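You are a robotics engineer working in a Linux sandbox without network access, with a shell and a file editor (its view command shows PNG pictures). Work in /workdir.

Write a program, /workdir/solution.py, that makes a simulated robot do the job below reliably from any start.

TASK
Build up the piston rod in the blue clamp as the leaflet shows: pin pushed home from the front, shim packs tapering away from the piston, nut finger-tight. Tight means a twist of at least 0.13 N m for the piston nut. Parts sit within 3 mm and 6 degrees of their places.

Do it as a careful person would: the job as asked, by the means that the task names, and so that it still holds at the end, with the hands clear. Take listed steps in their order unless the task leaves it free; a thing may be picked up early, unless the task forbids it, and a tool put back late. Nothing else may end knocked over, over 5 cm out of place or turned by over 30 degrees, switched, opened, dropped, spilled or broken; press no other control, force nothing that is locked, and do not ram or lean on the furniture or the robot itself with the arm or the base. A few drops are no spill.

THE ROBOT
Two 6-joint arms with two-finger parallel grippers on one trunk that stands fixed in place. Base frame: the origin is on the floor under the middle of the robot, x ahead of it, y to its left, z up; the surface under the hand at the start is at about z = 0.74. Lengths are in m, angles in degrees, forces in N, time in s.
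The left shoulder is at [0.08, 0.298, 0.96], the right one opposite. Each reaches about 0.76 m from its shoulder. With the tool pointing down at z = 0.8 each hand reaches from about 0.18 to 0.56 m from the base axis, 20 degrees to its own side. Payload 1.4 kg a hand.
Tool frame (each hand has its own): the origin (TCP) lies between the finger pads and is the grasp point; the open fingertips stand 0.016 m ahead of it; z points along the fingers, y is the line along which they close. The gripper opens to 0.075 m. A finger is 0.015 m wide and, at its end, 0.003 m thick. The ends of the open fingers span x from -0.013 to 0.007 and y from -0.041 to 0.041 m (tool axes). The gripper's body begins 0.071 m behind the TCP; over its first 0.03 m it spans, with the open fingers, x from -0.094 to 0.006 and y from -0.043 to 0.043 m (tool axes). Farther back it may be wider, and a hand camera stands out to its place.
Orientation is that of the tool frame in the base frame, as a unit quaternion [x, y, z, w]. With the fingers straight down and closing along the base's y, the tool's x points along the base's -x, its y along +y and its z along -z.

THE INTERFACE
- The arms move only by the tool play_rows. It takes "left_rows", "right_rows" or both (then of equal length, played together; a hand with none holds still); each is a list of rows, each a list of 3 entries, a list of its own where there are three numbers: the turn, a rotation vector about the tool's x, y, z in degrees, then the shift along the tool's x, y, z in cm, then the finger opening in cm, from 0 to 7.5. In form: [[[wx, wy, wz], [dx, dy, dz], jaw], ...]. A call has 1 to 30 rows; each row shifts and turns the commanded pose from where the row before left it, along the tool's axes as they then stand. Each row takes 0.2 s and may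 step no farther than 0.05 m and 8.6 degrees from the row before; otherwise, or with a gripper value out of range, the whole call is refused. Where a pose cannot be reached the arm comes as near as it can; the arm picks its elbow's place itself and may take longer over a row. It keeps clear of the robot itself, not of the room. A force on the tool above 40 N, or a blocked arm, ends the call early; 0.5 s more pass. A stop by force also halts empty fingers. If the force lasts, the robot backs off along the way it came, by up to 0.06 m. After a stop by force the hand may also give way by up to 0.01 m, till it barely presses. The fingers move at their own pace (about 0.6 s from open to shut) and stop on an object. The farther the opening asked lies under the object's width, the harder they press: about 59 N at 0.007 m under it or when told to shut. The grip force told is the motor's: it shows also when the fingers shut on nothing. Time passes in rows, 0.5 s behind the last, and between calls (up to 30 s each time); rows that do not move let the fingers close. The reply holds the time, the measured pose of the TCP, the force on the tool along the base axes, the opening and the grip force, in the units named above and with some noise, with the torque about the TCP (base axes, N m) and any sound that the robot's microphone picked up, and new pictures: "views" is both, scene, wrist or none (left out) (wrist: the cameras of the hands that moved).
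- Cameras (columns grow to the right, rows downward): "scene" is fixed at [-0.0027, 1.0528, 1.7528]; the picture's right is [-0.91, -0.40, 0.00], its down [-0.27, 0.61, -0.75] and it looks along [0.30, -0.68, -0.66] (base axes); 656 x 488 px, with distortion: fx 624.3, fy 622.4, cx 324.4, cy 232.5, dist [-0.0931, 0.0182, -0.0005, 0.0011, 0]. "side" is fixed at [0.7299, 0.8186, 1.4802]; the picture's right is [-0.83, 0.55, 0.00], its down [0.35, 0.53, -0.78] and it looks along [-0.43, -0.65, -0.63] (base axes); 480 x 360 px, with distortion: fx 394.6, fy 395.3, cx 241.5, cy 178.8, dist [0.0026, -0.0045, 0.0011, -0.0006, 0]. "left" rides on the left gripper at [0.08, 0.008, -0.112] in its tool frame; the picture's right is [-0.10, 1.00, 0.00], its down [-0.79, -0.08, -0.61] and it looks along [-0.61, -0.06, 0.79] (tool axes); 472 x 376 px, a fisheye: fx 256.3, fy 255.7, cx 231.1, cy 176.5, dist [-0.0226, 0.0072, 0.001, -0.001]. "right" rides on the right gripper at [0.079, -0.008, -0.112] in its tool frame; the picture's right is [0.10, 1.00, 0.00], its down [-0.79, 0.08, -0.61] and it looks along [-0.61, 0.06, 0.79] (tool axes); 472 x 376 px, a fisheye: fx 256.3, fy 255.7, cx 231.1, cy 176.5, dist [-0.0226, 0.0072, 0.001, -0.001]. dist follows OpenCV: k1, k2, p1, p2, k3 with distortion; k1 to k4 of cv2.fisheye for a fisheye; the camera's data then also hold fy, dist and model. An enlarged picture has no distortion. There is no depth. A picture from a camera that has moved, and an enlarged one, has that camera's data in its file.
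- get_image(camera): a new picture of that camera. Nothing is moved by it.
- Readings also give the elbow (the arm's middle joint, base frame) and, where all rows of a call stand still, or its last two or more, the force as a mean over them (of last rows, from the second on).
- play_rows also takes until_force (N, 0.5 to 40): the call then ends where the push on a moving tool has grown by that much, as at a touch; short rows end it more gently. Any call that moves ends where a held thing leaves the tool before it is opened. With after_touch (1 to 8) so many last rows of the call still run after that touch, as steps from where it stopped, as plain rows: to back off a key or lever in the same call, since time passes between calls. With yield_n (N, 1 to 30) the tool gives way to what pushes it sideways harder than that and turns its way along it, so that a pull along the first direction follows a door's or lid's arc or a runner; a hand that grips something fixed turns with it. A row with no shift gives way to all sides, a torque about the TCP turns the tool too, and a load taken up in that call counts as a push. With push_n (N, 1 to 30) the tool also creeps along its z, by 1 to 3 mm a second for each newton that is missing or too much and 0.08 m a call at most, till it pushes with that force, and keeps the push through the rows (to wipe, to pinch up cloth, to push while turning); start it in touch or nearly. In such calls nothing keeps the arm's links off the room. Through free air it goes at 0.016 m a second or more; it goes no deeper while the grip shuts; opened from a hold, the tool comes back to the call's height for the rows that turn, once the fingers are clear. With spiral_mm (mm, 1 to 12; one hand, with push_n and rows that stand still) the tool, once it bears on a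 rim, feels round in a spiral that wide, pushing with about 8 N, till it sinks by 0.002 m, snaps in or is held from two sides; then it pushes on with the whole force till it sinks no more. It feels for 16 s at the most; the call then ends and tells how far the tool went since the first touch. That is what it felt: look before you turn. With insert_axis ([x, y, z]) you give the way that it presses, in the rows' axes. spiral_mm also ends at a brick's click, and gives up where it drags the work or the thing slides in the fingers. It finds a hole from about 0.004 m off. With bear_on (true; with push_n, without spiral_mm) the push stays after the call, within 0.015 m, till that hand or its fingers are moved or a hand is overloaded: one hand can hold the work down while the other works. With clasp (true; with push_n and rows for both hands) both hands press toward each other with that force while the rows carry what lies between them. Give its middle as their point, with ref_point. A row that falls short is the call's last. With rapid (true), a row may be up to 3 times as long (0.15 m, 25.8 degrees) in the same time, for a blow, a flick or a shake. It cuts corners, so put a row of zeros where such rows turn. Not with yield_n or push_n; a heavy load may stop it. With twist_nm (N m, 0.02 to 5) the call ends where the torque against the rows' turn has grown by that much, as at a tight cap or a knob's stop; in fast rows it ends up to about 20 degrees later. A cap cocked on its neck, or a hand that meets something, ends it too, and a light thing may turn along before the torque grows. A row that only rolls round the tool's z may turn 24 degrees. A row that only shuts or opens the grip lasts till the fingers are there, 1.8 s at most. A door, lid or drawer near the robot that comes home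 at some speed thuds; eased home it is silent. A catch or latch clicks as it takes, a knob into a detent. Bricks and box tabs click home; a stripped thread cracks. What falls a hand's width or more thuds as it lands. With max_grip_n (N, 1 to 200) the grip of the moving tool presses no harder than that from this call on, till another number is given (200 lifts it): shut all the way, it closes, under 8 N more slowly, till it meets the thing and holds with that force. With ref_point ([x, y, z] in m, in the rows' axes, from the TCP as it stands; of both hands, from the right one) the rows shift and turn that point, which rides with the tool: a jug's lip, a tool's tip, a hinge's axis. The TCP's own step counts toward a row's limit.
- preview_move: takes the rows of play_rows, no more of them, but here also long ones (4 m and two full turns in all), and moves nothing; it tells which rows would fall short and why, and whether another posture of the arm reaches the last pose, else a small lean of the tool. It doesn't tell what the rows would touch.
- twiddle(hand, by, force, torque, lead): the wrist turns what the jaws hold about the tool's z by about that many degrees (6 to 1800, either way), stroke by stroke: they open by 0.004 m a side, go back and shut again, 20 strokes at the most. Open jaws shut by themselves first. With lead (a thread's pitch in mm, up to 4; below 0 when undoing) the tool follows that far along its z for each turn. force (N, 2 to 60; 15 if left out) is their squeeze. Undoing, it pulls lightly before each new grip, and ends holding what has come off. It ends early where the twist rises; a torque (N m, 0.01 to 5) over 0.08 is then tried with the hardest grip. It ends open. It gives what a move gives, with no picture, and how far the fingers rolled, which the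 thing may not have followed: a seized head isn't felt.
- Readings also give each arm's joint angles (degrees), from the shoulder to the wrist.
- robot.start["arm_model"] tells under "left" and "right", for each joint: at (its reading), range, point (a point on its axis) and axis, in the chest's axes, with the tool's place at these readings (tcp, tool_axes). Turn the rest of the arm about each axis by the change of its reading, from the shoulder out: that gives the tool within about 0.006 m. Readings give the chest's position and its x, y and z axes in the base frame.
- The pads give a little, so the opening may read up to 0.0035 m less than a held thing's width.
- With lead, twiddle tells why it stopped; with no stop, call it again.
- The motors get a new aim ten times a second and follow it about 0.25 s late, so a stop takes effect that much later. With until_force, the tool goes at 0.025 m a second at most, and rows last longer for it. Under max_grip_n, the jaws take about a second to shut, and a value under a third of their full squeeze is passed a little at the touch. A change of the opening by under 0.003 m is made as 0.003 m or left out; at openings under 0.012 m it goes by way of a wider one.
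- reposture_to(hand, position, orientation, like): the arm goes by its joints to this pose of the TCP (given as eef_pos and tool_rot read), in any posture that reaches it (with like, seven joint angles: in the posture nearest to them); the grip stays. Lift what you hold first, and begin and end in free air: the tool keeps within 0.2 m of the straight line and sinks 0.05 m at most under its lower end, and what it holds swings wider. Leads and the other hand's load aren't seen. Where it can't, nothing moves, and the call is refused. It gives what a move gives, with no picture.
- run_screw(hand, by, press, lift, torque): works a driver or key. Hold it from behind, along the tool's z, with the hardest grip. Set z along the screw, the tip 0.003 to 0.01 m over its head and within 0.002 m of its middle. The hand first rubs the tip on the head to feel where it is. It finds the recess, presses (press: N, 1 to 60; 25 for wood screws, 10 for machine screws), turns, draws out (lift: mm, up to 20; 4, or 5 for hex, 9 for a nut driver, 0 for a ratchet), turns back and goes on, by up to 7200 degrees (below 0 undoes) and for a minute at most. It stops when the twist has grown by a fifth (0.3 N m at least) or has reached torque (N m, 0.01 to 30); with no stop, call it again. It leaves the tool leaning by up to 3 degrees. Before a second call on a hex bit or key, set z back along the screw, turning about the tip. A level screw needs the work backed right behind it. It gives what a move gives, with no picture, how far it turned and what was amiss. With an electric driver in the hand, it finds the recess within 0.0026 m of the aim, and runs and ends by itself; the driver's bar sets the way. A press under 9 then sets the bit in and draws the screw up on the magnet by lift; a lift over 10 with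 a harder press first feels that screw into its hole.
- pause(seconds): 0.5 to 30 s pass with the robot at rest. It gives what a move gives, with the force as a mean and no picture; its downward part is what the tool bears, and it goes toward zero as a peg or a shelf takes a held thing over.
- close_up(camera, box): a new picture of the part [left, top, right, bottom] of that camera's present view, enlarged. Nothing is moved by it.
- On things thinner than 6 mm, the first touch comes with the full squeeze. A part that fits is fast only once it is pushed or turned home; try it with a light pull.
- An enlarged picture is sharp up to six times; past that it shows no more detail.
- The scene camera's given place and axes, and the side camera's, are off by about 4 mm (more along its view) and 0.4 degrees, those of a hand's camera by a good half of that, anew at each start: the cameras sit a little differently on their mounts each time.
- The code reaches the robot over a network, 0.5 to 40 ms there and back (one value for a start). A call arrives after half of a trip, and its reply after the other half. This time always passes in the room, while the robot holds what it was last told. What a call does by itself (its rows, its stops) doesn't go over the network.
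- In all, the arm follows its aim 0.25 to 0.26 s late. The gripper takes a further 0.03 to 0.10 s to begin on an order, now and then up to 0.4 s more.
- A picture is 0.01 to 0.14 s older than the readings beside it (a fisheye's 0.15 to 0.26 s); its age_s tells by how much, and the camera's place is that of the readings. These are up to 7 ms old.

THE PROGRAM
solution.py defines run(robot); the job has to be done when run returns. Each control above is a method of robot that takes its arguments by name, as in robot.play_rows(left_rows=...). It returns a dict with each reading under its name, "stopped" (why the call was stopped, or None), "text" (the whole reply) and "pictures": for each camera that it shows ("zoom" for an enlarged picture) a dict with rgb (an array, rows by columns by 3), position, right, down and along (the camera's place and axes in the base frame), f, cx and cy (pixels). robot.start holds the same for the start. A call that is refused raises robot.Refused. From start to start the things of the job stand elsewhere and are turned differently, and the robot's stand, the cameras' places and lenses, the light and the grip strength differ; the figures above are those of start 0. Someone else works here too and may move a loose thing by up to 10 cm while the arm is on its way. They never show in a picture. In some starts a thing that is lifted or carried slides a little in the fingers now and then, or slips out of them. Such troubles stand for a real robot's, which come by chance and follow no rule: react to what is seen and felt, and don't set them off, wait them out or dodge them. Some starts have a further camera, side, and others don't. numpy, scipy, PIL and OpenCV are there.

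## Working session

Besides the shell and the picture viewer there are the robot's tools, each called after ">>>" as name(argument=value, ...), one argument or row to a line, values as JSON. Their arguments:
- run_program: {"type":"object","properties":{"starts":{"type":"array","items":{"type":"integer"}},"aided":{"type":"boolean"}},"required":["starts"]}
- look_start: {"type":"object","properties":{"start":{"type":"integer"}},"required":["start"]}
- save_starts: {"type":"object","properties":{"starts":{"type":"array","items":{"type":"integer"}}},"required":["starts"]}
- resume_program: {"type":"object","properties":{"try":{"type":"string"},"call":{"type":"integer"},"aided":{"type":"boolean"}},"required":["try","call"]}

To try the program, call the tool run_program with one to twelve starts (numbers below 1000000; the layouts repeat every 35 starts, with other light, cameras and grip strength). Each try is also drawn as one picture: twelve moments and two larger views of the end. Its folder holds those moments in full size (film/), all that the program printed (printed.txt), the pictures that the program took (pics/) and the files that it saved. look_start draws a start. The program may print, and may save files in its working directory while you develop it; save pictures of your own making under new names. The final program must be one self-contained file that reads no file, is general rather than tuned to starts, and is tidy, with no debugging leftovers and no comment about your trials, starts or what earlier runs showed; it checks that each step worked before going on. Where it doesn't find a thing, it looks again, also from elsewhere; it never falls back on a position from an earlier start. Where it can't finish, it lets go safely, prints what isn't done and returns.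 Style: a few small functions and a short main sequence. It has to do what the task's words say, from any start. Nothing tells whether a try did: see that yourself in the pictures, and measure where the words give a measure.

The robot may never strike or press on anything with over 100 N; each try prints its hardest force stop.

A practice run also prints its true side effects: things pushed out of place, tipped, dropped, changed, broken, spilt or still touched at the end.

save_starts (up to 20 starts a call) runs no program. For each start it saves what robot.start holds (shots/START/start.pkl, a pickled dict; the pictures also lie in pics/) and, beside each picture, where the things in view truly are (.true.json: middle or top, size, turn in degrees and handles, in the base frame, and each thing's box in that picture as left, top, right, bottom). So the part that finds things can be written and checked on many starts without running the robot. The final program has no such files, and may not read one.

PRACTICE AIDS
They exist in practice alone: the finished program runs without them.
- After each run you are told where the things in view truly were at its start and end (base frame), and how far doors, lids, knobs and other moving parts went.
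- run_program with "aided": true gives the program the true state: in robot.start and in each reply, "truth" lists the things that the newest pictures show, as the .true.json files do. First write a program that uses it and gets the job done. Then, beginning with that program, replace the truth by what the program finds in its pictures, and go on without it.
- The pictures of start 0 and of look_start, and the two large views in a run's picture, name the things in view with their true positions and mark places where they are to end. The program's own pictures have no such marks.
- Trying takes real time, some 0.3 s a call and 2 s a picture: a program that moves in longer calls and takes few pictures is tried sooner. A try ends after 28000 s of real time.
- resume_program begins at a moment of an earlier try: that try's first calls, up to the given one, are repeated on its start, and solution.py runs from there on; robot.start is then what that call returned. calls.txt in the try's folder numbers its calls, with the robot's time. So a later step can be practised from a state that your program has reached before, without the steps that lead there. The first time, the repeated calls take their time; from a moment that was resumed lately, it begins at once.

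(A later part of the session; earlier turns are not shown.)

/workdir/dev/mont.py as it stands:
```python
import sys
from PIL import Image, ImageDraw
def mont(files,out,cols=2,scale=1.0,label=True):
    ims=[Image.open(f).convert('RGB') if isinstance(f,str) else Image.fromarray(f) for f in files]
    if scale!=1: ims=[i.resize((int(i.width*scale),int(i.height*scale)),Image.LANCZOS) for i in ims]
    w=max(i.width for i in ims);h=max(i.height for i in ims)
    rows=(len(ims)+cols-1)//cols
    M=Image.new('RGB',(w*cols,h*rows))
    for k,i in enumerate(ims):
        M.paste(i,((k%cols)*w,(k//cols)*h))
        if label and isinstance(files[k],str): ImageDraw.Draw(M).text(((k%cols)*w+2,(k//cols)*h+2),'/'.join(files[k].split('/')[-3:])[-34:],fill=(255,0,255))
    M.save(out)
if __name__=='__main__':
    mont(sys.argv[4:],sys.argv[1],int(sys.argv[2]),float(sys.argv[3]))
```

```bash
cd /workdir/dev/src; cat g_bench.py h_take.py
```

```text
# ------------------------------------------------------------------- bench

class Bench:
    """What is known of the table: the clamp, the loose parts and what is built up."""

    def __init__(self, robot):
        self.arms = [Arm(robot, "left", 1), Arm(robot, "right", -1)]
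        self.rod, self.pin, self.nut = Rod(), Pin(), Nut()
        self.loose = [self.rod, self.pin, *stacked(rings()), self.nut]
        self.clamp, self.stack = rough_clamp(robot.start["pictures"]), []
        self.stands, self.marks, self.first_views, self.blanks = {}, {}, {}, []

    @property
    def plate(self):
        return Solid(self.clamp, TABLE + 0.017, half=(0.05, 0.07))

    def surroundings(self, but=None):
        """The solids beside the work. The leaflet behind it counts as a wall."""
        wall = max([self.clamp.p[0] + 0.18] + [part.pose.p[0] + 0.045 for part in self.loose[:1] if part.pose])
        parts = [part.solid() for part in self.loose if part.pose and part is not but]
        return [self.plate, Solid(Pose([wall + 1, 0, 0]), 1.05, half=(1, 1))] + sum(self.stands.values(), parts)

    def solids(self, but=None):
        return self.surroundings(but) + self.stack + [Solid(self.clamp, TABLE + BLOCK[2], half=BLOCK[:2])]

    def travel(self, arm, goal):
        for other in self.arms:
            if other is not arm:
                other.park(self.solids())
        arm.travel(goal, self.solids(arm.part))

    def park(self):
        for arm in self.arms:
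            arm.park(self.solids())

    def tiles(self, shift):
        """Pictures from above of all the table."""
        for arm, rows in zip(self.arms, ((0.52, 0.3, 0.08), (-0.1, -0.32))):
            arm.jaw = OPEN
            for target in [np.array([x, y, TABLE]) + shift for k, y in enumerate(rows) for x in (0.31, 0.5, 0.68)[::(-1) ** k]]:
                for q in itertools.islice(viewpoints(arm, target), 4):
                    try:
                        arm.travel(arm.pose_at(q), [UNKNOWN] + self.stack[:1])
                    except Trouble:
                        continue
                    #~ TAG[0]='tile'
                    view = arm.look(target, TILE, True)
                    view.hide(self.clamp(turned((46, 60), (40, 237), sides=8)) if self.stack else [])
                    view.target = target
                    self.first_views.setdefault(tuple(target), view)
                    yield view
                    break
            arm.park([UNKNOWN] + self.stack[:1])

    def close_looks(self, point, half):
        """Enlarged pictures of a point from near by, each from another direction."""
        sights, solids = [], self.solids()
        screens = [solid for solid in solids + TRUNK if solid.top < 1]
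        for distance, lean, aside, arm in itertools.product((0.24, 0.32, 0.42), (35, 20, 5, -10), (0, 25, -25, 50, -50, 75, -75), self.arms):
            R = attitude(bearing(point - arm.root) + aside, lean)
            gaze = R @ GAZE
            tool, ray = Pose(point - distance * gaze - R @ arm.mount.p, R), point - np.outer(np.arange(0.06, distance, 0.01), gaze)
            if (all(gaze @ other < 0.88 for other in sights) and all(solid.distance(ray).min() > 0.015 for solid in screens)
                    and merit(arm, [tool], solids, OPEN, 0.015) > 0):
                sights.append(gaze)
                arm.jaw = OPEN
                self.travel(arm, tool)
                #~ TAG[0]='near';log('  look',arm.name,distance,lean,aside)
                yield arm.look(point, half, True)

    def seek(self, part, views):
        """The pose of a part that may have fallen anywhere, or None. Spots known to be blank are tried last."""
        spots = sorted((row for view in views for row in odd_spots(view, self.first_views[tuple(view.target)], part)),
                       key=lambda row: -row[0] * 0.5 ** sum(norm((row[1] - blank)[:2]) < 0.018 for blank in self.blanks))
        if part.pose and part is not self.rod:
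            spots.insert(1, (0, part.pose(part.bulk), part.pose.p + UP))
        others = [other.pose(other.bulk) for other in self.loose if other.pose and other is not part]
        best, tried, part.on_stand = (0.55, None), [], False
        for weight, spot, eye in spots:
            if best[0] < 0.72 and len(tried) < 6 and all(norm((spot - other)[:2]) > 0.016 for other in tried + others):
                tried.append(spot)
                looks = list(itertools.islice(self.close_looks(spot, min(0.04 + part.span, 0.1)), 2))
                score, pose = recognise(looks, part, spot, eye)
                #~ log(' seek w %.2f'%weight,spot,len(looks),'score %.2f'%score,pose and (pose(part.middle),'tilt %.0f'%(90-elevation(pose.R@part.axis))),now())
                if score > best[0] and all(norm((pose(part.bulk) - other)[:2]) > 0.006 for other in others):
                    best = score, pose
        self.blanks += tried
        return best[1]

    def survey(self):
        """Finds the loose parts, looking again from elsewhere while some are missing."""
        self.park()
        views, first, sought = [], self.loose[0], [part for part in self.loose if part is not self.rod and not part.astray]
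        for shift in ([0, 0, 0], [-0.07, 0.09, 0]):
            views += self.tiles(shift)
            found = find_parts(views, sought, self.plate)
            #~ log('survey',now(),'missing',[p.name for p in sought if p not in found],{p.name:(P.p.round(3).tolist()) for p,P in found.items() if p.pose and norm(p.pose.p-P.p)>.008})
            for part in sought:
                part.pose = found.get(part)
            self.note_stands()
            if first.astray or not (first.pose or first is self.rod):
                first.pose, first.astray = self.seek(first, views), True
                self.park()
            if first is self.rod and not (first.astray and first.pose) and self.pin.pose:
                first.pose, first.on_stand, first.astray = self.pin.pose @ self.pin.socket, True, False
            if all(part.pose for part in (self.loose if first is self.rod else [first])):
                break

    def note_stands(self):
        self.stands.update({part: part.stand() for part in self.loose if part.pose and part.on_stand})
        pegs = [stand[0].pose.p[:2] for stand in self.stands.values() if stand and stand[0].top > PEG]
        if len(pegs) > 2:
            middle, size, angle = cv2.minAreaRect(np.float32(pegs))
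            self.stands["board"] = [Solid(Pose(level(middle, 0), turn(UP * angle)), TABLE + 0.01, half=np.array(size) / 2 + 0.03)]

    def free_spot(self, arms, part):
        """A roomy place on the table, handy for some arms, at which to set a part down."""
        x, y, _ = self.clamp.p
        spots = lattice([max(x - 0.15, 0.3), y - 0.42, TABLE], [x + 0.06, y + 0.44, TABLE], 0.02)
        room = np.min([solid.distance(spots) for solid in self.solids(part)], 0)
        effort = np.max([abs(norm((spots - arm.root)[:, :2], axis=1) - 0.36) for arm in arms], 0)
        return spots[np.argmax(np.minimum(room, 0.08 + part.height / 2) - 0.3 * effort - 0.06 * norm(spots - part.pose.p, axis=1))]

    def neighbours(self, part):
        """The other parts that lie on the table close beside one."""
        return [other for other in self.loose if other is not part and other.pose and not other.on_stand
                and other.solid().distance(part.corners()).min() < 0.025]

    def mark(self, arm, part):
        """Where this arm last found what a part's home is reckoned from."""
        return self.marks.get((arm, part.on_rod), self.clamp @ self.rod.home @ Pose(UP * TIP) if part.on_rod else self.clamp)

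    def landmark(self, arm, part, doubt):
        """The same, as the arm's camera sees it now."""
        guess = self.mark(arm, part)
        point, half, shape = ((UP * -0.026, 0.032, tip_shape(TIP - max(part.depth, 0.012))) if part.on_rod
                              else ([-0.011, 0, 0.045], 0.06, clamp_shape))
        #~ TAG[0]=part.name.replace(' ','')+'_mark'
        view = arm.look(guess(point), half, True)
        pose, share = locate(view, shape, guess, [0.7, 0.7, 1, doubt, doubt, 0.002])
        #~ log(' mark',fmt(guess.inv@pose),round(share,2))
        if share < 0.45:
            return guess
        self.marks[arm, part.on_rod] = Pose(pose.p, self.clamp.R)
        return pose

    def note_fitted(self, part):
        home, top = self.clamp @ self.rod.home, TABLE + self.rod.home.p[2] + TIP
        self.stack.append(Solid(home, top, 0.007) if part is self.rod else
                          Solid(home @ Pose(EX * -0.037), TABLE + 0.057, half=(0.015, 0.011)) if part is self.pin else
                          Solid(home, top - part.depth + part.height, part.radius))
        self.loose.remove(part)


# ------------------------------------------------------------------ taking

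SIGHT = np.linspace([0.08, 0, -0.112], GRASP, 16)[1:-3]
LEANS = (-35, -25, -15, 0, 15, 30, 45, 52, 57)


def opening(part):
    return min(OPEN, 2 * part.radius + (0.012 if part.astray else 0.018))


def merit(arm, tools, solids, jaw, least=0.005):
    """How well the hand can stand in all these poses: the room it has, less for a twisted wrist."""
    postures = [arm.posture(tool) for tool in tools]
    if not all(reachable(q, 2.5) for q in postures):
        return -np.inf
    room = min(arm.clearance(q, solids, jaw, SIGHT) for q in postures)
    return min(room, 0.02) + 0.02 - 1.5e-4 * abs(postures[0][4:]).max() if room > least else -np.inf


def obstacles(bench, part):
    """The solids round a part, without the one that it lies on."""
    hold = part.hold
    return [solid for solid in bench.solids(part)
            if solid.top > hold[2] + 0.012 or solid.distance(level(hold, 0)[None]) > -0.002]


def grips(bench, arm, part, lean, least=0.005):
    """The hand's poses for taking a part at a lean, with their merits."""
    hold, solids = part.hold, obstacles(bench, part)
    tools = [hand_at(hold, heading, lean) for heading in part.headings(bearing(hold - arm.root))]
    rated = [(merit(arm, [tool, tool + UP * 0.04], solids, opening(part), least), tool) for tool in tools]
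    return [pair for pair in rated if pair[0] > 0 and not (part.thin and lean < 0)]


def plan_fit(bench, part):
    """The arm, and its poses for taking a part and for holding it at the start of its way in; or None."""
    best, around, stops = (0, None), bench.surroundings(part), [part.way * -0.02, part.way * min(part.depth, 0.09)]
    for (rank, lean), arm in itertools.product(enumerate(part.leans if part.ready else ()), bench.arms):
        if best[0] > 0.08 - 0.003 * rank:
            break
        goal, takes = bench.mark(arm, part) @ part.home + part.way * -part.depth, grips(bench, arm, part, lean)
        if part.on_rod:
            target = goal.p + UP * (part.hold - part.pose.p)[2]
            pairs = [(take, hand_at(target, bearing(target - arm.root) + aside, lean))
                     for take in sorted(takes, key=lambda take: take[0])[-1:] for aside in range(-60, 61, 15)]
        else:
            pairs = [(take, goal @ Pose(R=turn(UP * spin)) @ part.pose.inv @ take[1]) for take in takes for spin in part.symmetries]
        for (ease, take), put in pairs:
            score = ease + merit(arm, [put + way for way in stops], around, opening(part), 0.002) - 0.003 * rank
            if score > best[0] and elevation(put.R[:, 0]) < 0:
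                best = score, (arm, take, put)
    return best[1]


def moves(bench, part, arm, fitter):
    """The ways in which an arm can set a part down for the arm that is to fit it: rows of score, arm and its two poses."""
    spot = bench.free_spot([arm, fitter], part)
    outward, axis, solids = bearing(spot - fitter.root), part.pose.R @ part.axis, bench.solids(part)
    puts = [hand_at(spot + UP * 0.012, heading, lean) for heading in range(-180, 180, 15) for lean in LEANS]
    puts = [(merit(arm, [put, put + UP * 0.04], solids, opening(part)), put) for put in puts]
    takes = [take for lean in LEANS for take in grips(bench, arm, part, lean, -0.002)]
    return [(1000 * (a + b) - part.awkwardness(put.R @ take.R.T @ axis, outward), arm, take, Pose(spot, put.R))
            for a, take in takes for b, put in puts if b > 0]


def plan_move(bench, part):
    """The arm, and its poses for taking a part and for setting it down where it is easier to fit; or None."""
    plans, pose = [], part.pose
    for arms in itertools.product(bench.arms, repeat=2):
        for score, arm, take, put in sorted(moves(bench, part, *arms), key=lambda move: move[0])[-1:]:
            landing = part.laid(put.p, put.R @ take.R.T @ pose.R)
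            part.pose = toppled(part, landing)
            plans.append((bool(plan_fit(bench, part)), score, (arm, take, landing @ pose.inv @ take)))
            part.pose = pose
    return max(plans, key=lambda plan: plan[:2])[2] if plans else None


def toppled(part, pose):
    """How a part comes to rest on the table when it is let go in a pose."""
    axis = pose.R @ part.axis
    rise = 90 * np.round(elevation(axis) / 90) if part.sided or not part.on_rod else 90 * np.sign(axis[2])
    R = turn(unit(np.cross(axis, UP) + 1e-9) * (rise - elevation(axis))) @ pose.R
    return part.righted(part.laid(level(pose(part.middle), TABLE), R))


def sight(arm, part, doubt):
    """Looks whether a part lies where it is thought to, and notes its exact pose."""
    #~ TAG[0]=part.name.replace(' ','')+'_sight'
    view = arm.look(part.pose(part.middle), max(part.radius, 0.02) + 3 * doubt + 0.003)
    spread = [5, 5, 8] + [doubt] * 3 if part.astray else [0.7, 0.7, 8, doubt, doubt, min(doubt, 0.003)]
    pose, share = locate(view, part.resting, part.pose, spread, part.spins)
    #~ log(' sight',fmt(part.pose.inv@pose),round(share,2),'col %.1f'%part.off_colour(view,pose))
    seen = share - 0.04 * part.off_colour(view, pose) > 0.5
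    if seen:
        part.pose = pose
    return seen


def take(bench, arm, part, tool):
    """Takes a part and lifts it, with the hand leaning and heading about as in tool."""
    def over_part():
        turns = (part.headings(heading) - heading + 180) % 360 - 180
        aside = min(turns, key=abs)
        R = turn(UP * aside * (abs(aside) < 35)) @ tool.R
        return Pose(part.hold - R @ GRASP, R)

    heading, arm.jaw = bearing(tool.R[:, 1]) - 90, opening(part)
    if len(part.spins) == 1 and part.ready:
        part.pose = part.pose @ Pose(R=turn(UP * (heading - bearing(part.pose.R[:, 0]))))
    back = level(tool.R[:, 2], 0) * -0.035 if part is bench.rod and part.erect else UP * 0.04
    bench.travel(arm, tool + back)
    if not sight(arm, part, 0.006):
        raise Trouble("it is no longer where it was")
    arm.settle(over_part() + back / 3, 0.002)
    for trim, doubt in zip(UP * [[0], [-0.002], [0.002]], (0.0012, 0.004, 0.004)):
        arm.settle(over_part() + trim, 0.001)
        sight(arm, part, doubt)
        arm.settle(over_part() + trim, 0.0007)
        if part.thin:
            arm.slide(over_part() + UP * -0.014, -UP, 0.010, press=0.007)
        arm.grip(0, part.squeeze)
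        #~ show(arm,' grip',over_part())
        if -0.001 < part.width - arm.width < (0.007 if part.squeeze <= SOFT else 0.00155 if part.thin else 0.003):
            break
        arm.grip(opening(part))
    else:
        part.astray = True
        arm.move(arm.tool + back)
        raise Trouble("the grip missed it")
    bench.blanks.append(part.pose(part.bulk))
    held = arm.tool.inv @ part.pose
    arm.part, arm.held = part, held + EY * -held(part.core)[1]
    arm.glide(arm.tool + UP * part.sunk, 0.005)
    arm.shift(UP * 0.03)


def set_down(bench, arm, tool):
    """Lowers what is held to where it lies when the hand is at tool, and lets go."""
    part = arm.part
    bench.travel(arm, tool + UP * 0.04)
    arm.settle(tool + UP * (part.sunk + 0.004), 0.001)
    arm.slide(tool + UP * -0.004, -UP, 0.004, (0.003, 0.005) * part.on_stand)
    #~ show(arm,' down',tool)
    arm.release(opening(part))
    arm.shift(UP * 0.04) if part is not bench.rod else arm.back_off()


def plan_drag(bench, part):
    """The arm, its pose on its side with the shut fingertips on top of a part, and the way to pull."""
    middle, solids = level(part.pose(part.bulk), part.corners()[:, 2].max() + 0.003), obstacles(bench, part)
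    for beyond, lean, arm, roll, aside in itertools.product((0.7, 0, -0.6), (50, 56, 62, 67), bench.arms, (90, -90), (0, 30, -30)):
        out = unit(level(middle - arm.root, 0))
        R, way = attitude(bearing(out), lean) @ turn(UP * roll), turn(UP * aside) @ out * -0.08
        tool = Pose(middle + out * beyond * part.radius - R @ [0.001, 0, 0.016], R)
        track = level(middle, TABLE) + np.outer([0.5, 1], way)
        if (merit(arm, [tool, tool + UP * 0.04, tool + way], solids, 0.001) > 0
                and all(solid.distance(track).min() > part.radius + 0.003 for solid in solids)):
            return arm, tool, way
    raise Trouble("it lies out of reach")


def drag(bench, part):
    """Draws a part nearer that cannot be taken where it lies."""
    arm, tool, way = plan_drag(bench, part)
    #~ log(' drag',arm.name,arm.posture(tool).round(),tool.p,way)
    arm.jaw, before = 0, part.pose.p
    bench.travel(arm, tool + UP * 0.04)
    if not sight(arm, part, 0.006):
        raise Trouble("it is no longer where it was")
    tool += part.pose.p - before
    arm.settle(tool + UP * 0.006, 0.0015)
    arm.slide(tool + UP * -0.01, -UP, 0.015, press=0.013)
    #~ show(arm,' pressed',tool)
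    start = arm.tool.p
    arm.shift(way, pace=0.006)
    #~ show(arm,' dragged',tool+way)
    part.pose, part.astray = part.pose + level(arm.tool.p - start, 0), True
    arm.shift(UP * 0.05)
    sight(arm, part, 0.012)


def relocate(bench, part):
    """Sets a part down where it is easier to fit. Tells whether there was a way to do so."""
    plan = plan_move(bench, part)
    if plan:
        arm, tool, put = plan
        #~ log(' move',part.name,arm.name,'lean %.0f %.0f'%(-elevation(tool.R[:,0]),-elevation(put.R[:,0])),arm.posture(tool).round(),arm.posture(put).round(),tool.p,put.p)
        take(bench, arm, part, tool)
        landing = put @ arm.held
        part.on_stand, part.astray = False, True
        part.pose = part.laid(level(landing(part.middle), TABLE), landing.R)
        set_down(bench, arm, part.pose @ arm.held.inv)
        part.pose = toppled(part, part.pose)
    return bool(plan)


def fetch(bench, part):
    """Takes a part so that it can be fitted; where needed, it or a neighbour in the way is moved first.
    Gives the arm, and its pose at the start of the part's way in."""
    for _ in range(6):
        plan = plan_fit(bench, part)
        if plan:
            arm, tool, put = plan
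            #~ log(' plan',arm.name,'lean %.0f %.0f'%(-elevation(tool.R[:,0]),-elevation(put.R[:,0])),arm.posture(tool).round(),arm.posture(put).round(),tool.p,put.p)
            take(bench, arm, part, tool)
            return arm, put
        if not any(relocate(bench, other) for other in [part] + bench.neighbours(part)):
            drag(bench, part)
    raise Trouble("it could not be brought to hand")


def look_in_hand(arm):
    """Notes how the part sits in the hand now, since it may have slid; a long one may have slid far."""
    def beside_pads(eye):
        outline = part.squeezed(arm.width)(eye)
        x, y, z = (held(outline[:, :3]) - GRASP).T
        return outline[(abs(y) < arm.width / 2 - 0.0002) | (np.hypot(x, z) > 0.025)]

    part, found = arm.part, []
    for held in [arm.held @ Pose(UP * -slid) for slid in np.arange(0, part.height / 4, 0.016)]:
        #~ TAG[0]=part.name.replace(' ','')+'_hand'
        view = arm.look((arm.tool @ held)(part.middle), max(part.radius, 0.015, min(part.height, 0.044) / 2) + 0.008)
        pose, share = locate(view, beside_pads, arm.tool @ held, [1.5, 1.5, 3, 0.0012, 0.0012, 0.0012])
        if share < 0.75:
            wide = locate(view, beside_pads, arm.tool @ held, [3, 3, 3, 0.004, 0.004, 0.004], range(-20, 21, 5), held.R[1])
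            #~ log(' narrow',fmt(held.inv@arm.tool.inv@pose),round(share,2),'wide',fmt(held.inv@arm.tool.inv@wide[0]),round(wide[1],2))
            pose, share = wide if wide[1] > share + 0.12 else (pose, share)
        #~ log(' in hand',fmt(arm.held.inv@arm.tool.inv@pose),round(share,2))
        found.append((share, arm.tool.inv @ pose))
        if share > 0.6:
            break
    share, held = max(found, key=lambda row: row[0])
    if share < 0.4:
        raise Trouble("it sits askew in the fingers")
    arm.held = held


def let_go(bench):
    """Puts whatever is held back where it was taken from."""
    for arm in bench.arms:
        if arm.part:
            set_down(bench, arm, arm.part.pose @ arm.held.inv)
```

```bash
cd /workdir/dev/src; cat i_fit.py j_nut.py k_main.py; cat ../hooks.py ../y0.py
```

```text
# ----------------------------------------------------------------- fitting

ATTEMPTS = 10


def enter(arm, mouth, way):
    """Moves what is held along a way that begins at an edge, feeling about if it catches there.
    mouth is the hand's pose at that edge. Tells whether it got to the end."""
    axis = unit(way)
    if not arm.settle(mouth + axis * -0.007, 0.001):
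        return False
    arm.glide(mouth + axis * -0.0015, 0.003)
    #~ show(arm,' hover',mouth)
    left = arm.slide(mouth + way, axis, 0.006 + 0.006 * abs(axis[0]), (0.003, 0.004, 0.0055))
    #~ show(arm,' slid left %.1f'%(left*1e3),mouth)
    return left < 0.002 + 0.1 * norm(way)


def line_up(bench, arm, doubt):
    """Looks at the part in the hand and at where it goes. Gives the hand's pose for their first touch."""
    part = arm.part
    look_in_hand(arm)
    goal = bench.landmark(arm, part, doubt) @ part.home @ Pose(part.way * -part.depth)
    if part.on_rod:
        goal = Pose(goal.p, turn(UP * bearing((arm.tool @ arm.held).R[:, 0])))
    return goal @ arm.held.inv


def insert(bench, arm):
    """Brings the part in the hand as far along its way as the hand can go."""
    part = arm.part
    way = bench.clamp.R @ part.way
    for _ in range(4):
        arm.settle(line_up(bench, arm, 0.004) + way * -0.010, 0.0015)
        mouth = line_up(bench, arm, 0.002)
        if all(enter(arm, mouth + way * start, way * (end - start)) for start, end in part.stages(mouth, arm.held)):
            return
        arm.glide(arm.tool + way * ((mouth.p - arm.tool.p) @ way - 0.015), 0.01)
    raise Trouble("it caught on its way in")


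def shortfall(bench, arm, part, expected=(0,)):
    """How far a part is seen to stand short of its home; infinite if it is not seen there."""
    home = (bench.mark(arm, part) if part.on_rod else bench.landmark(arm, part, 0.003)) @ part.home
    spread = [1, 1, 3, 0.002, 0.002, 0.002] if part.on_rod else [0.5] * 3 + list(0.0004 + 0.003 * abs(part.way))
    #~ TAG[0]=part.name.replace(' ','')+'_seat'
    view = arm.look(home(part.middle - 0.03 * EX * part.way), 0.032 + 0.01 * part.way[0], True)
    pose, share = max((locate(view, part.fitted, home @ Pose(part.way * -gap), spread, part.spins) for gap in expected),
                      key=lambda found: found[1])
    #~ log(' seat',fmt(home.inv@pose),round(share,2))
    return -home.inv(pose.p) @ part.way if share > 0.55 else np.inf


def inspect(bench, part, expected=(0,)):
    """The same from a better place, and the arm that looked."""
    point = (bench.mark(None, part) @ part.home)(part.middle - 0.03 * EX * part.way)
    for lean, arm, aside in itertools.product((45, 35, 55), sorted(bench.arms, key=lambda arm: norm(point - arm.root)), (0, 25, -25)):
        heading, arm.jaw = bearing(point - arm.root) + aside, OPEN
        tool = hand_at(point + turn(UP * heading) @ [-0.06, 0, 0.05], heading, lean)
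        if merit(arm, [tool], bench.solids(), OPEN) > 0:
            bench.travel(arm, tool)
            return shortfall(bench, arm, part, expected), arm
    return np.inf, None


def push_pin(bench, gap):
    """Pushes on the pin's knob with the tips of the shut fingers."""
    for heading, lean, arm in itertools.product((0, 30, 50, 65), (40, 30), sorted(bench.arms, key=lambda arm: norm(bench.clamp.p - arm.root))):
        home = bench.mark(arm, bench.pin) @ bench.pin.home
        axis, R = home.R[:, 0], home.R @ turn(EY * -15) @ attitude(-heading * arm.side, lean)
        end = Pose(home(EX * -KNOB) - R @ [-0.002, 0, 0.015], R)
        start = end + axis * -(gap + 0.01)
        if merit(arm, [start, start + UP * 0.03, end], bench.surroundings() + bench.stack[:1], 0.001) > 0:
            #~ log(' push',arm.name,heading,lean,arm.posture(start).round())
            arm.jaw = 0
            bench.travel(arm, start + UP * 0.03)
            arm.settle(start, 0.001)
            left = arm.slide(end + axis * 0.002, axis, 0.018)
            #~ show(arm,' pushed left %.1f'%(left*1e3),end)
            return arm.shift(axis * -0.02 + UP * 0.03)


def pin_goes_home(bench):
    """Checks the pin and pushes it while it stands out. Tells whether it is home."""
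    for _ in range(4):
        gap = inspect(bench, bench.pin, np.arange(0, 0.04, 0.009))[0]
        #~ log('pin gap %.1f'%(gap*1e3),now())
        if not 0.0012 < gap < PIN_LENGTH:
            break
        push_pin(bench, gap)
    return gap < 0.0025


def is_fitted(bench, part):
    return pin_goes_home(bench) if part is bench.pin else abs(inspect(bench, part)[0]) < 0.005


def fit_part(bench, part):
    """Takes a part to its place and lets go. Tells whether it is seen to sit there."""
    arm, put = fetch(bench, part)
    #~ trial(bench,arm,put)
    ahead, held = put + part.way * -0.016 + UP * 0.004, arm.held
    if part is bench.rod:
        bench.travel(arm, ahead + UP * 0.045)
        look_in_hand(arm)
    bench.travel(arm, ahead @ held @ arm.held.inv)
    insert(bench, arm)
    arm.release(opening(part))
    part.astray = True
    seated = part is not bench.pin and abs(shortfall(bench, arm, part)) < 0.004
    arm.back_off()
    return seated or is_fitted(bench, part)


def install(bench, part):
    """Fits a part; where that fails, looks for it anew and starts over."""
    for attempt in range(ATTEMPTS):
        #~ log('==',part.name,attempt,now())
        try:
            if attempt:
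                let_go(bench)
                part.astray |= attempt > 1 and part.on_rod
                bench.survey()
            if fit_part(bench, part) if part.pose else is_fitted(bench, part):
                return bench.note_fitted(part)
            why = "it does not sit right" if part.pose else "it was not found"
        except Trouble as trouble:
            why = trouble
        #~ log('TROUBLE',why,now())
    raise Trouble("%s: %s" % (part.name, why))


# --------------------------------------------------------------------- nut

PITCH, WIDE, SNUG = 0.00125, 0.036, 0.014
TIGHT, FIRM = 0.27, 0.38  # N m as read, which includes the joints' friction


class Spanner:
    """Turns the nut on the rod by strokes of a leaning hand about the rod's axis."""

    def __init__(self, bench):
        self.bench, self.nut = bench, bench.nut
        for self.sweep, spare, self.lean, self.arm, aside in itertools.product(
                (120, 60), (10, 6, 3), (45, 50, 55, 60), bench.arms, (0, -4, 4)):
            tip = bench.mark(self.arm, self.nut).p
            self.middle = bearing(tip - self.arm.root) + aside
            if all(reachable(self.arm.posture(hand_at(tip, self.middle + self.sweep * side, self.lean)), spare)
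                   for side in (-0.5, 0, 0.5)):
                return
        raise Trouble("the nut is out of reach")

    def approach(self, first):
        """Looks at the nut and sets the open fingers at its flats, heading at first or up to 60 degrees on.
        Gives the point between them and how far the nut stands above its seat."""
        arm, nut = self.arm, self.nut
        seat, arm.jaw = self.bench.mark(arm, nut) @ nut.seat, WIDE
        self.bench.travel(arm, hand_at(seat(UP * 0.038), first - 30, self.lean))
        #~ TAG[0]='nut_on'
        view = arm.look(seat(UP * 0.008), 0.026, True)
        pose, share = locate(view, nut.shape, seat + UP * 0.003, [1, 1, 8, 0.003, 0.003, 0.003], nut.all_spins)
        #~ log(' nut',fmt(seat.inv@pose),round(share,2),now())
        if share < 0.45:
            raise Trouble("the nut is not seen on the rod")
        centre, heading = pose.p + UP * 0.0102, first - (first - bearing(pose.R[:, 0]) - 30) % 60
        arm.settle(hand_at(centre + UP * 0.012, heading, self.lean), 0.003)
        arm.settle(hand_at(centre, heading, self.lean), 0.0008)
        return centre, pose.p[2] - seat.p[2]

    def run_down(self):
        """Spins the nut on with a light grip till it resists."""
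        arm, first, last = self.arm, self.middle + self.sweep / 2, self.middle - self.sweep / 2
        centre, height = self.approach(first)
        trim, lowest = arm.aim.p - arm.read.p, centre[2] - max(height, 0)
        for _ in range(int(2500 / self.sweep)):
            centre[2] = max(centre[2] - PITCH * self.sweep / 360, lowest)
            arm.jaw = SNUG
            stopped = arm.swing(centre + trim, self.lean, last, 15, twist_nm=0.12)
            #~ show(arm,' stroke %s %.2f'%(stopped and stopped[:60],self.twist()),hand_at(centre,last,self.lean))
            if stopped or arm.width > self.nut.width + 0.0006:
                break
            arm.jaw = WIDE
            arm.swing(centre + trim, self.lean, first)
            miss = centre - arm.tool(GRASP)
            #~ show(arm,' back',hand_at(centre,first,self.lean))
            trim += 0.6 * miss
            if norm(miss) > 0.0025:
                arm.settle(hand_at(centre, first, self.lean), 0.0012)
        self.let_go()

    def twist(self):
        arm = self.arm
        return (arm.torque - np.cross(arm.tool.R @ GRASP, arm.force))[2]

    def tighten(self):
        """Turns the nut in small steps with a hard grip. Tells whether it is tight on its seat."""
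        arm, twist = self.arm, 0
        centre, height = self.approach(self.middle + 45)
        arm.grip(0)
        trim, heading = arm.aim.p - arm.read.p, bearing(arm.tool.R[:, 2])
        end = max(heading - 50, self.middle - 50)
        while heading > end and twist < FIRM and abs(arm.width - self.nut.width) < 0.0018:
            heading -= 4 if twist < 0.1 else 2
            arm.swing(centre + trim, self.lean, heading)
            twist = max(twist, self.twist())
            #~ log('  tight h %.1f lag %.1f'%(heading,bearing(arm.tool.R[:,2])-heading),'twist %.2f'%self.twist(),arm.torque[2],arm.force,arm.width)
        self.let_go()
        return twist >= TIGHT and height < 0.004

    def let_go(self):
        self.arm.grip(WIDE)
        self.arm.shift(UP * 0.028)


def screw_nut_down(bench):
    spanner = Spanner(bench)
    #~ log('spanner',spanner.arm.name,spanner.sweep,spanner.lean,now())
    for _ in range(4):
        spanner.run_down()
        if spanner.tighten():
            return
    raise Trouble("the nut is not tight")


# -------------------------------------------------------------------- main

def build(bench):
    bench.arms[1].park([UNKNOWN])
    bench.clamp = measure_arms(bench.arms, bench.clamp)
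    bench.survey()
    for part in list(bench.loose):
        #~ if skip(bench,part):continue
        install(bench, part)
        #~ stash(bench,part.name.replace(' ',''))
    screw_nut_down(bench)
    if not pin_goes_home(bench):
        raise Trouble("the pin is not home")


def run(robot):
    #~ robot=Spy(robot)
    bench = Bench(robot)
    for step in (build, let_go, Bench.park):
        try:
            step(bench)
        except (Trouble, robot.Refused) as trouble:
            print("Not done:", trouble, "| still loose:", ", ".join(part.name for part in bench.loose) or "nothing")
    #~ log('END',now())
import pickle, time
from PIL import Image
np.set_printoptions(precision=4,suppress=True,linewidth=200)
_L=open('log.txt','a'); _N=[0]; TAG=['cal']; SAVE=[True]; DEBUG=[]; _T=[0,time.time(),time.process_time()]; BARE=False; DROP=[None]; TRUTH={}
def log(*a): print(*a,file=_L,flush=True)
def now(): return '#%d t=%d real=%d cpu=%d'%(_N[0],_T[0],time.time()-_T[1],time.process_time()-_T[2])
def fmt(P): return str((P.p*1000).round(1))+str(turn_of(P.R).round(1))
def skip(bench,part): return BARE and part.on_rod and part is not bench.nut and (bench.loose.append(bench.loose.pop(bench.loose.index(part))) or True)
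def trial(bench,arm,put): pass
class Spy:
    def __init__(s,r): s._r=r; s.start=r.start; s.Refused=r.Refused; s.last=r.start
    def __getattr__(s,n):
        f=getattr(s._r,n)
        def call(**k):
            drop=n=='play_rows' and DROP[0] is not None
            if drop:
                key=[a for a in k if a.endswith('_rows')][0];rows=k[key];j=int(DROP[0]*len(rows));DROP[0]=None
                k[key]=rows[:j]+[[a,b,6.5] for a,b,c in rows[j:j+3]];log(' DROP at row',j,'of',len(rows))
            r=f(**k);_N[0]+=1
            if drop:r['stopped']='injected: the held thing left the tool';log(' dropped near',r[key[:-5]+'_eef_pos'])
            for t in r.get('truth') or ():TRUTH[t['name'],t['size'][0],tuple(np.round(t['centre'],2))]=t
            if 'left_eef_pos' in r:s.last=r;_T[0]=r['t']
            x=[l[:200] for l in r.get('text','').split('\n') if l and not l.startswith(('left_','right_','chest','t:','left joints','right joints','truth','stopped')) and 'stops so far' not in l]
            if n not in('close_up','get_image','preview_move') and (x or r.get('stopped')): log('  !#%d'%_N[0],n,{a:b for a,b in k.items() if 'rows' not in a},'STOP',r.get('stopped'),x)
            return r
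        return call
_look=Arm.look
def _look2(self,point,half,*a,**k):
    v=_look(self,point,half,*a,**k);v.name='%04d_%s'%(_N[0],TAG[0])
    if SAVE[0]:
        pic=dict(v.lens,rgb=cv2.imencode('.jpg',v.rgb,[1,97,cv2.IMWRITE_JPEG_SAMPLING_FACTOR,cv2.IMWRITE_JPEG_SAMPLING_FACTOR_444])[1])
        pickle.dump(dict(pic=pic,cam=(v.pose.p,v.pose.R),tool=(self.tool.p,self.tool.R),w=self.width,point=point,arm=self.name,clear=np.packbits(v.clear),held=self.part and (self.held.p,self.held.R)),open(v.name+'.pkl','wb'))
    return v
Arm.look=_look2
_fit=fit
def fit(view,shape,pose,*a,**k):
    P,share=_fit(view,shape,pose,*a,**k)
    if hasattr(view,'name') and 'tile' not in view.name:
        d=view.__dict__.setdefault('dots',{});d[getattr(shape,'__qualname__','s')]=(traced(view,shape,P)[1],share)
        im=(255*(view.rgb/255)**.8).astype(np.uint8)
        for i,(px,sh) in enumerate(d.values()):
            c=[(255,0,0),(0,255,0),(255,255,0)][i%3]
            for u in px:cv2.circle(im,(int(u[0]*16),int(u[1]*16)),17,c,-1,shift=4)
            cv2.putText(im,'%.2f'%sh,(5+70*i,460),0,.7,c,2)
        Image.fromarray(im).save(view.name+'.jpg',quality=80)
    return P,share
def show(arm,tag='',goal=None):
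    t=arm.tool;r=arm.robot.last
    log(tag,'#%d'%_N[0],*(['err',((t.p-goal.p)*1000).round(1),'rot',turn_of(t.R@goal.R.T).round(1)] if goal else [t.p]),'F',arm.force,'w',arm.width,r[arm.name+'_grasp_force'])
def stash(b,name):
    r=b.arms[0].robot
    def enc(o):
        if isinstance(o,(Pose,Solid,Part,Arm,Bench)):return ('@',type(o).__name__,id(o),{k:enc(v) for k,v in o.__dict__.items() if k not in('robot','lens','first_views')})
        if isinstance(o,(list,tuple)):return type(o)(enc(v) for v in o)
        if isinstance(o,dict):return ('%',[(enc(k),enc(v)) for k,v in o.items()])
        return o
    pickle.dump((enc(b),_N[0],[dict(a.lens,rgb=np.zeros(a.lens['rgb'].shape,np.uint8)) for a in b.arms]),open(f'state_{name}.pk','wb'));log('STASH',name,now())
def revive(robot):
    import base64,zlib
    e,n,L=pickle.loads(zlib.decompress(base64.b64decode(STATE)));_N[0]=n;seen={}
    def dec(o):
        if isinstance(o,tuple) and len(o)==4 and isinstance(o[0],str) and o[0]=='@':
            if o[2] not in seen:
                x=seen[o[2]]=object.__new__(globals()[o[1]]);x.__dict__.update({k:dec(v) for k,v in o[3].items()})
            return seen[o[2]]
        if isinstance(o,tuple) and len(o)==2 and isinstance(o[0],str) and o[0]=='%':return {dec(k):dec(v) for k,v in o[1]}
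        if isinstance(o,(list,tuple)):return type(o)(dec(v) for v in o)
        return o
    b=dec(e)
    for a,l in zip(b.arms,L):a.robot=robot;a.lens=l;a.note(robot.start)
    return b
_play=Arm.play;_V=open('verbose.txt','a')
def _play2(self,poses,**o):
    a=self.read.p;c=self.aim.p;r=_play(self,poses,**o)
    print('#%d'%_N[0],self.name[0],TAG[0],'cmd',((poses[-1].p-c)*1e3).round(1),'went',((self.read.p-a)*1e3).round(1),'lead',((self.aim.p-self.read.p)*1e3).round(1),'F',self.force,'w',self.width,self.robot.last[self.name+'_grasp_force'],'T',self.torque,file=_V,flush=True)
    return r
Arm.play=_play2
import traceback
_run=run
def run(robot):
    try:_run(robot)
    except Exception:log('CRASH',traceback.format_exc())
_install=install;_fails=[]
def install(bench,part):
    if _T[0]>3300 or len(_fails)>1 or time.time()-_T[1]>6500: raise Trouble('dev limit')
    try:_install(bench,part)
    except Trouble as t:
        log('FAILED',t,now());_fails.append(part.name);stash(bench,'fail'+part.name.replace(' ',''))
        if not part.on_rod or part is bench.nut:raise
        part.pose=None;bench.loose.remove(part)
        for p in bench.loose:
            if p.name in('stop plate','nut'):break
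            p.home=p.home+UP*-part.height;p.depth+=part.height
def screw_nut_down(bench,f=screw_nut_down):
    if _fails:raise Trouble('skipped '+str(_fails))
    f(bench)
```

```bash
cd /workdir; ls -d runs/041_*; cat dev/lg.sh dev/tr.sh; W=150 bash dev/lg.sh 041_start52 '== pin 0' 70
```

```text
runs/041_start45
runs/041_start46
runs/041_start47
runs/041_start48
runs/041_start49
runs/041_start50
runs/041_start51
runs/041_start52
runs/041_start53
runs/041_start54
runs/041_start55
runs/041_start72
# lg.sh RUN FROM N [extra filter]
grep -v -E "hardest press|out of reach, app|STASH|^tips|^cal${4:+|$4}" /workdir/runs/$1/log.txt | grep -A$3 -m1 -E "$2" | sed -E 's/ real=[0-9]+ cpu=[0-9]+//; s/array//; s/ +/ /g; s/\[ /[/g' | cut -c1-${W:-135}
for d in /workdir/runs/$1_start*; do echo "## ${d##*/} $(grep -E '^END' $d/log.txt)"; awk '/^==/{p=$0; sub(/ #.*/,"",p)} /^(TROUBLE|FAILED|CRASH)|^  !#/{l=$0; sub(/ real=.*/,"",l); sub(/play_rows /,"",l); if (l !~ /left the tool|torque grew|hardest press|out of reach, app/) print "  " p ": " substr(l,1,110)}' $d/log.txt | head -14; done
== pin 0 #158 t=187
 plan left lean 38 38 [7. 40. 103. -1. -3. 4.] [-33. 18. 135. -5. 20. -28.] [0.562 0.3525 0.7844] [0.391 0.1297 0.7999]
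 sight [-2.7 -2.4 -0.2][-0. 0.4 -0.3] 0.86 col 1.4
 sight [-0.4 0.3 -0.2][-0. -0.1 0. ] 0.73 col 2.9
 grip #171 err [0.4 0. 0.4] rot [0.2 0.1 0.1] F [0.1 1.6 -0.5] w 0.0204 51.7
 !#175 play_rows {} STOP stopped in row 6 (left hand): the held thing left the tool; the commanded pose is now the measured one []
TROUBLE it slipped out of the fingers #175 t=205
== pin 1 #175 t=205
survey #223 t=248 missing [] {}
 look left 0.24 35 0
 look right 0.24 35 0
 seek w 0.82 [0.3909 0.2239 0.75 ] 2 score 0.73 (([0.3758, 0.2105, 0.7525]), 'tilt 87') #230 t=286
 move pin left lean -35 -35 [3. 65. 71. 73. -21. -32.] [-59. 50. 102. 47. 30. 56.] [0.4031 0.2337 0.7616] [0.3202 0.0995 0.7616]
 sight [5.1 -1.5 -9.5][-1.9 1.5 2.2] 0.75 col 1.4
 sight [-1.2 0. 0.4][-0.8 -2.8 -1.1] 0.68 col 1.1
 grip #254 err [-1.1 -2.3 2.5] rot [0.5 0.6 -0.5] F [3.3 3.6 28.3] w 0.0204 51.7
TROUBLE the left arm met something on its way #265 t=340
== pin 2 #265 t=340
TROUBLE the left arm met something on its way #266 t=341
== pin 3 #266 t=341
 down #275 err [-0.8 0.7 -4. ] rot [0.5 -0.3 0.3] F [-1.4 1.2 0.3] w 0.0204 51.7
survey #325 t=400 missing [] {}
 look left 0.24 35 0
 look right 0.24 35 0
 seek w 0.76 [0.331 0.107 0.75 ] 2 score 0.57 (([0.3392, 0.1281, 0.7501]), 'tilt 97') #332 t=431
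 look left 0.24 35 0
 look left 0.24 35 -50
 seek w 0.08 [0.6121 0.46 0.75 ] 2 score 0.18 (([0.6045, 0.4479, 0.7581]), 'tilt 110') #339 t=454
 look right 0.24 35 0
 look left 0.24 35 25
 seek w 0.06 [0.3382 0.14 0.75 ] 2 score 0.23 (([0.3263, 0.2027, 0.7861]), 'tilt 112') #347 t=479
 look left 0.24 35 -50
 look right 0.24 35 75
 seek w 0.03 [0.2171 -0.0357 0.75 ] 2 score 0.08 (([0.2262, -0.0294, 0.7553]), 'tilt 90') #354 t=506
 look right 0.32 35 0
 look left 0.42 35 0
 seek w 0.03 [0.6962 -0.0862 0.75 ] 2 score 0.26 (([0.7074, -0.0882, 0.7782]), 'tilt 6') #361 t=532
 look left 0.24 35 0
 look left 0.24 35 -50
 seek w 0.03 [0.6181 0.4882 0.75 ] 2 score 0.07 (([0.5702, 0.4828, 0.7661]), 'tilt 116') #367 t=551
 plan right lean 38 45 [56. 41. 109. -7. 0. -1.] [59. 53. 77. 22. -36. 51.] [0.3214 0.1011 0.7658] [0.3892 0.1298 0.7979]
 sight [0.2 -1.4 1.7][-1.6 -4.2 3.5] 0.74 col 2.1
 sight [0.8 0.7 -1.1][-0.2 -2.1 0.1] 0.64 col 3.1
 grip #382 err [-0.3 0.1 -0.4] rot [0. 0.2 -0.4] F [-0.2 -0.4 0.1] w 0.0204 52.2
 narrow [0.7 0.1 0.3][0. -0.8 0.3] 0.73 wide [1.4 0.3 0.1][-0.5 -0.9 0.1] 0.77
 in hand [0.7 0.1 0.3][0. -0.8 0.3] 0.73
 mark [-2.2 1.3 0.6][0.3 0.4 -0.1] 0.73
 in hand [0.7 0.1 -0.2][0. -0.1 -0.1] 0.76
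 mark [-1.6 -1.2 0.3][-0.1 0.2 -0. ] 0.75
 hover #403 err [-0.1 0.7 3.7] rot [0.2 -0.2 -0.1] F [0.7 2.7 -1.3] w 0.0204 51.4
 slid left -1.8 #410 err [50.8 -1. 0.3] rot [0. -0.2 -0.1] F [-0.9 -1. -0.8] w 0.0204 52.1
 mark [-0.5 -0.1 -0.5][-0.2 -0.3 -0. ] 0.77
 seat [-2.2 0.5 0.6][0. -0.6 -0.2] 0.84
pin gap 2.2 #418 t=613
 push left 0 40 [-36. 23. 145. -37. 29. -23.]
 pushed left 3.1 #431 err [-2.8 1.4 -0.4] rot [0.7 1.5 -0.3] F [-1.5 -0.3 0. ] w 0.0 33.5
 mark [-0.7 1. 0.4][-0.2 -0.1 -0. ] 0.69
 seat [-0.2 0.6 0.5][0. -0.8 -0.1] 0.91
pin gap 0.2 #437 t=631
== bump washer 0 #437 t=631
 plan left lean 45 45 [-37. 56. 79. -0. 0. 0.] [-22. 8. 102. 24. 0. -0.] [0.5423 -0.0544 0.7738] [0.4825 0.1326 0.9888]
 sight [0.8 -2.1 0.2][-0.1 -0.5 0.3] 0.89 col 0.6
 sight [-0.6 1.5 0.7][0.1 -0.2 -2.8] 1.0 col 1.7
 grip #458 err [0.6 -0.8 0.8] rot [-0.2 0.2 -0.2] F [1.1 0.7 -0.2] w 0.037 24.4
 in hand [0.4 0.1 -0.3][-0.1 0. 0.2] 0.96
 mark [1.2 1.2 0.3][0. -0.3 0. ] 0.96
 in hand [0.1 0. -0. ][0. -0. -0.5] 0.95
 mark [0.4 -0.2 -0.1][-0. -0.3 -0. ] 0.98
 hover #475 err [-0.7 -0.4 1.6] rot [-0.1 0.1 -0.1] F [-0.6 0.9 0.1] w 0.037 24.3
 slid left -0.0 #478 err [-0.6 0.1 -8. ] rot [-0.1 0.1 0. ] F [-0.7 0.3 0.2] w 0.037 24.8
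 hover #482 err [0.2 0.5 1.4] rot [-0.1 0.1 0.2] F [-0.1 0. -0.5] w 0.037 24.6
```

```bash
cd /workdir; cat dev/dv.py; cat dev/feas.py; cat dev/jm.py
```

```text
import glob,pickle,sys,time
from PIL import Image
DEBUG=[]
TAG=['']
def log(*a):pass
def now():return ''
def show(*a):pass
def fmt(P): return str((P.p*1000).round(1))+str(turn_of(P.R).round(1))
exec(''.join(open(f).read() for f in sorted(glob.glob('/workdir/dev/src/*.py'))).replace('#~ ',''))
from mont import mont
np.set_printoptions(precision=4,suppress=True,linewidth=200)
def load(n):
    d=pickle.load(open(n if n.startswith('/') else '/workdir/runs/'+n+'.pkl','rb'))
    if 'pic' in d and d['pic']['rgb'].ndim<3:d['pic']['rgb']=cv2.imdecode(d['pic']['rgb'],1)
    return d
def drawn(view,*pairs):
    im=(255*(view.rgb/255)**.75).astype(np.uint8)
    for k,(shape,pose) in enumerate(pairs):
        for u in traced(view,shape,pose)[1]:cv2.circle(im,(int(u[0]*16),int(u[1]*16)),15,[(255,0,0),(0,255,0),(255,255,0)][k%3],-1,shift=4)
    return im

def view_of(n):
    d=load(n);v=View(d['pic'],Pose(*d['cam']));v.d=d;v.tool=Pose(*d['tool'])
    if 'clear' in d:v.clear=np.unpackbits(d['clear'])[:v.clear.size].reshape(v.clear.shape)
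    return v
def files(run,pat): return sorted(glob.glob(f'/workdir/runs/{run}/{pat}.pkl') or glob.glob(f'/workdir/runs/{run}*/{pat}.pkl'))
def measure(v,shape,pose,w=3):
    pts,px,nn=traced(v,shape,pose);st=np.arange(-w,w+.01,.25)
    e=contrast(v,px[:,None]+st[:,None]*nn[:,None],nn[:,None]*.7);k=e.argmax(1)
    return st[k],e.max(1),px
def multi(views,make,x0,pose0,scale,rigid=False,its=6,w0=8,tilt=.3):
    """fits shape parameters x and one pose per view (or one for all)"""
    x=np.array(x0,float);poses=list(pose0);n=len(x)
    for w in np.geomspace(w0,1.5,its):
        rows=[];rhs=[]
        for i,v in enumerate(views):
            sh=make(x);pts,px,nn=traced(v,sh,poses[i]);g,c,_=measure(v,sh,poses[i],w);wt=np.clip((c-.15)/.5,0,1)/(1+(g/(.5*w))**2)*(abs(g)<w-.3)
            J=np.zeros((len(px),n+6*len(views)))
            for k in range(n):
                y=x.copy();y[k]+=.15;p2,q2,n2=traced(v,make(y),poses[i]);j=np.argmin(norm(px[:,None]-q2[None],axis=-1)+20*(1-abs(nn@n2.T)),1)
                J[:,k]=np.clip(((q2[j]-px)*(n2[j]*np.sign((n2[j]*nn).sum(1))[:,None]+nn)/2).sum(1)/.15,-20,20)
            P=poses[i];mv=[np.cross(a,pts-P.p)*np.pi/180 for a in np.eye(3)]+list(np.eye(3)*.001);o=n+(0 if rigid else 6*i)
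            J[:,o:o+6]=np.array([((v.project(pts+1e-3*m)-px)*nn).sum(1)*1e3 for m in mv]).T
            rows.append(J*wt[:,None]);rhs.append(g*wt)
        A=np.vstack(rows);b=np.concatenate(rhs);D=np.r_[1/np.array(scale,float),np.tile([1/tilt,1/tilt,.1,.05,.05,.05],len(views))]
        d=np.linalg.lstsq(np.vstack([A,np.diag(D)]),np.r_[b,D*np.r_[np.array(x0)-x,np.zeros(6*len(views))]],rcond=None)[0];x=x+d[:n]
        for i in range(len(views)):
            e=d[n+(0 if rigid else 6*i):][:6];poses[i]=Pose(poses[i].p+e[3:]*.001,turn(e[:3])@poses[i].R)
    return x,poses,np.sqrt(np.mean((b-A@d)**2))
def bench_of(pat):
    e,n,L=pickle.load(open(glob.glob('/workdir/runs/'+pat)[0],'rb'));seen={}
    def dec(o):
        if isinstance(o,tuple) and len(o)==4 and isinstance(o[0],str) and o[0]=='@':
            if o[2] not in seen:
                x=seen[o[2]]=object.__new__(globals()[o[1]]);x.__dict__.update({k:dec(v) for k,v in o[3].items()})
            return seen[o[2]]
        if isinstance(o,tuple) and len(o)==2 and isinstance(o[0],str) and o[0]=='%':return {dec(k):dec(v) for k,v in o[1]}
        if isinstance(o,(list,tuple)):return type(o)(dec(v) for v in o)
        return o
    b=dec(e)
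    for a,l in zip(b.arms,L):a.lens=l
    return b
from t_tiles import *
import json
C=json.load(open('clamps.json'))
class R: pass
def layout(s,shift=np.zeros(3)):
    r=R();r.start=start(s);b=Bench(r);P=places(s);P['nut washer']=P['small black washer']
    P['rod']=P['pin']@Pin.socket
    b.loose.remove(b.nut);b.clamp=b.clamp+shift
    for p in b.loose:
        p.pose=P[p.name]+shift

    b.note_stands();return b
ln=lambda t:round(-elevation(t.R[:,0]))
def steps(b,p):
    o=''
    for k in range(4):
        d=plan_fit(b,p)
        if d:return o+d[0].name[0]+('%d'%ln(d[2]) if ln(d[2])!=45 else '')
        try:a,tk,put=plan_move(b,p)
        except TypeError:return o+'%s:NONE(%.2f,%.2f)'%(p.name,*p.pose.p[:2])
        o+='[%s %s%d>%d]'%(p.name if not k else '',a.name[0],ln(tk),ln(put));L=put@tk.inv@p.pose;p.on_stand=False;p.pose=toppled(p,L)
    return o+'LOOP'
if __name__=='__main__':
  for s in map(int,sys.argv[1:]):
    b=layout(s,np.array([-.008,0,0]));out=[];t=time.time()
    for p in list(b.loose):
        out.append(steps(b,p));b.note_fitted(p)
    print(s,b.clamp.p[:2],' '.join(out),'t %.0f'%(time.time()-t),flush=True)
# python3 jm.py out cols scale run pattern...   (montage of fit overlays, upright)
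from dv import *
fs=sorted({f for p in sys.argv[5:] for f in glob.glob(f'/workdir/runs/{sys.argv[4]}*/{p}.pkl')})
ims=[]
for f in fs:
    j=f[:-4]+'.jpg'
    im=np.array(Image.open(j)) if glob.glob(j) else (255*(load(f)['pic']['rgb']/255)**.8).astype(np.uint8)
    im=im[::-1,::-1].copy();im[:34,-210:]=im[:34,-210:][::-1,::-1].copy();cv2.putText(im,f.split('/')[-1][:-4],(4,462),0,.8,(255,0,255),2);ims.append(im)
mont(ims,'/workdir/tmp/'+sys.argv[1],int(sys.argv[2]),float(sys.argv[3]))
```

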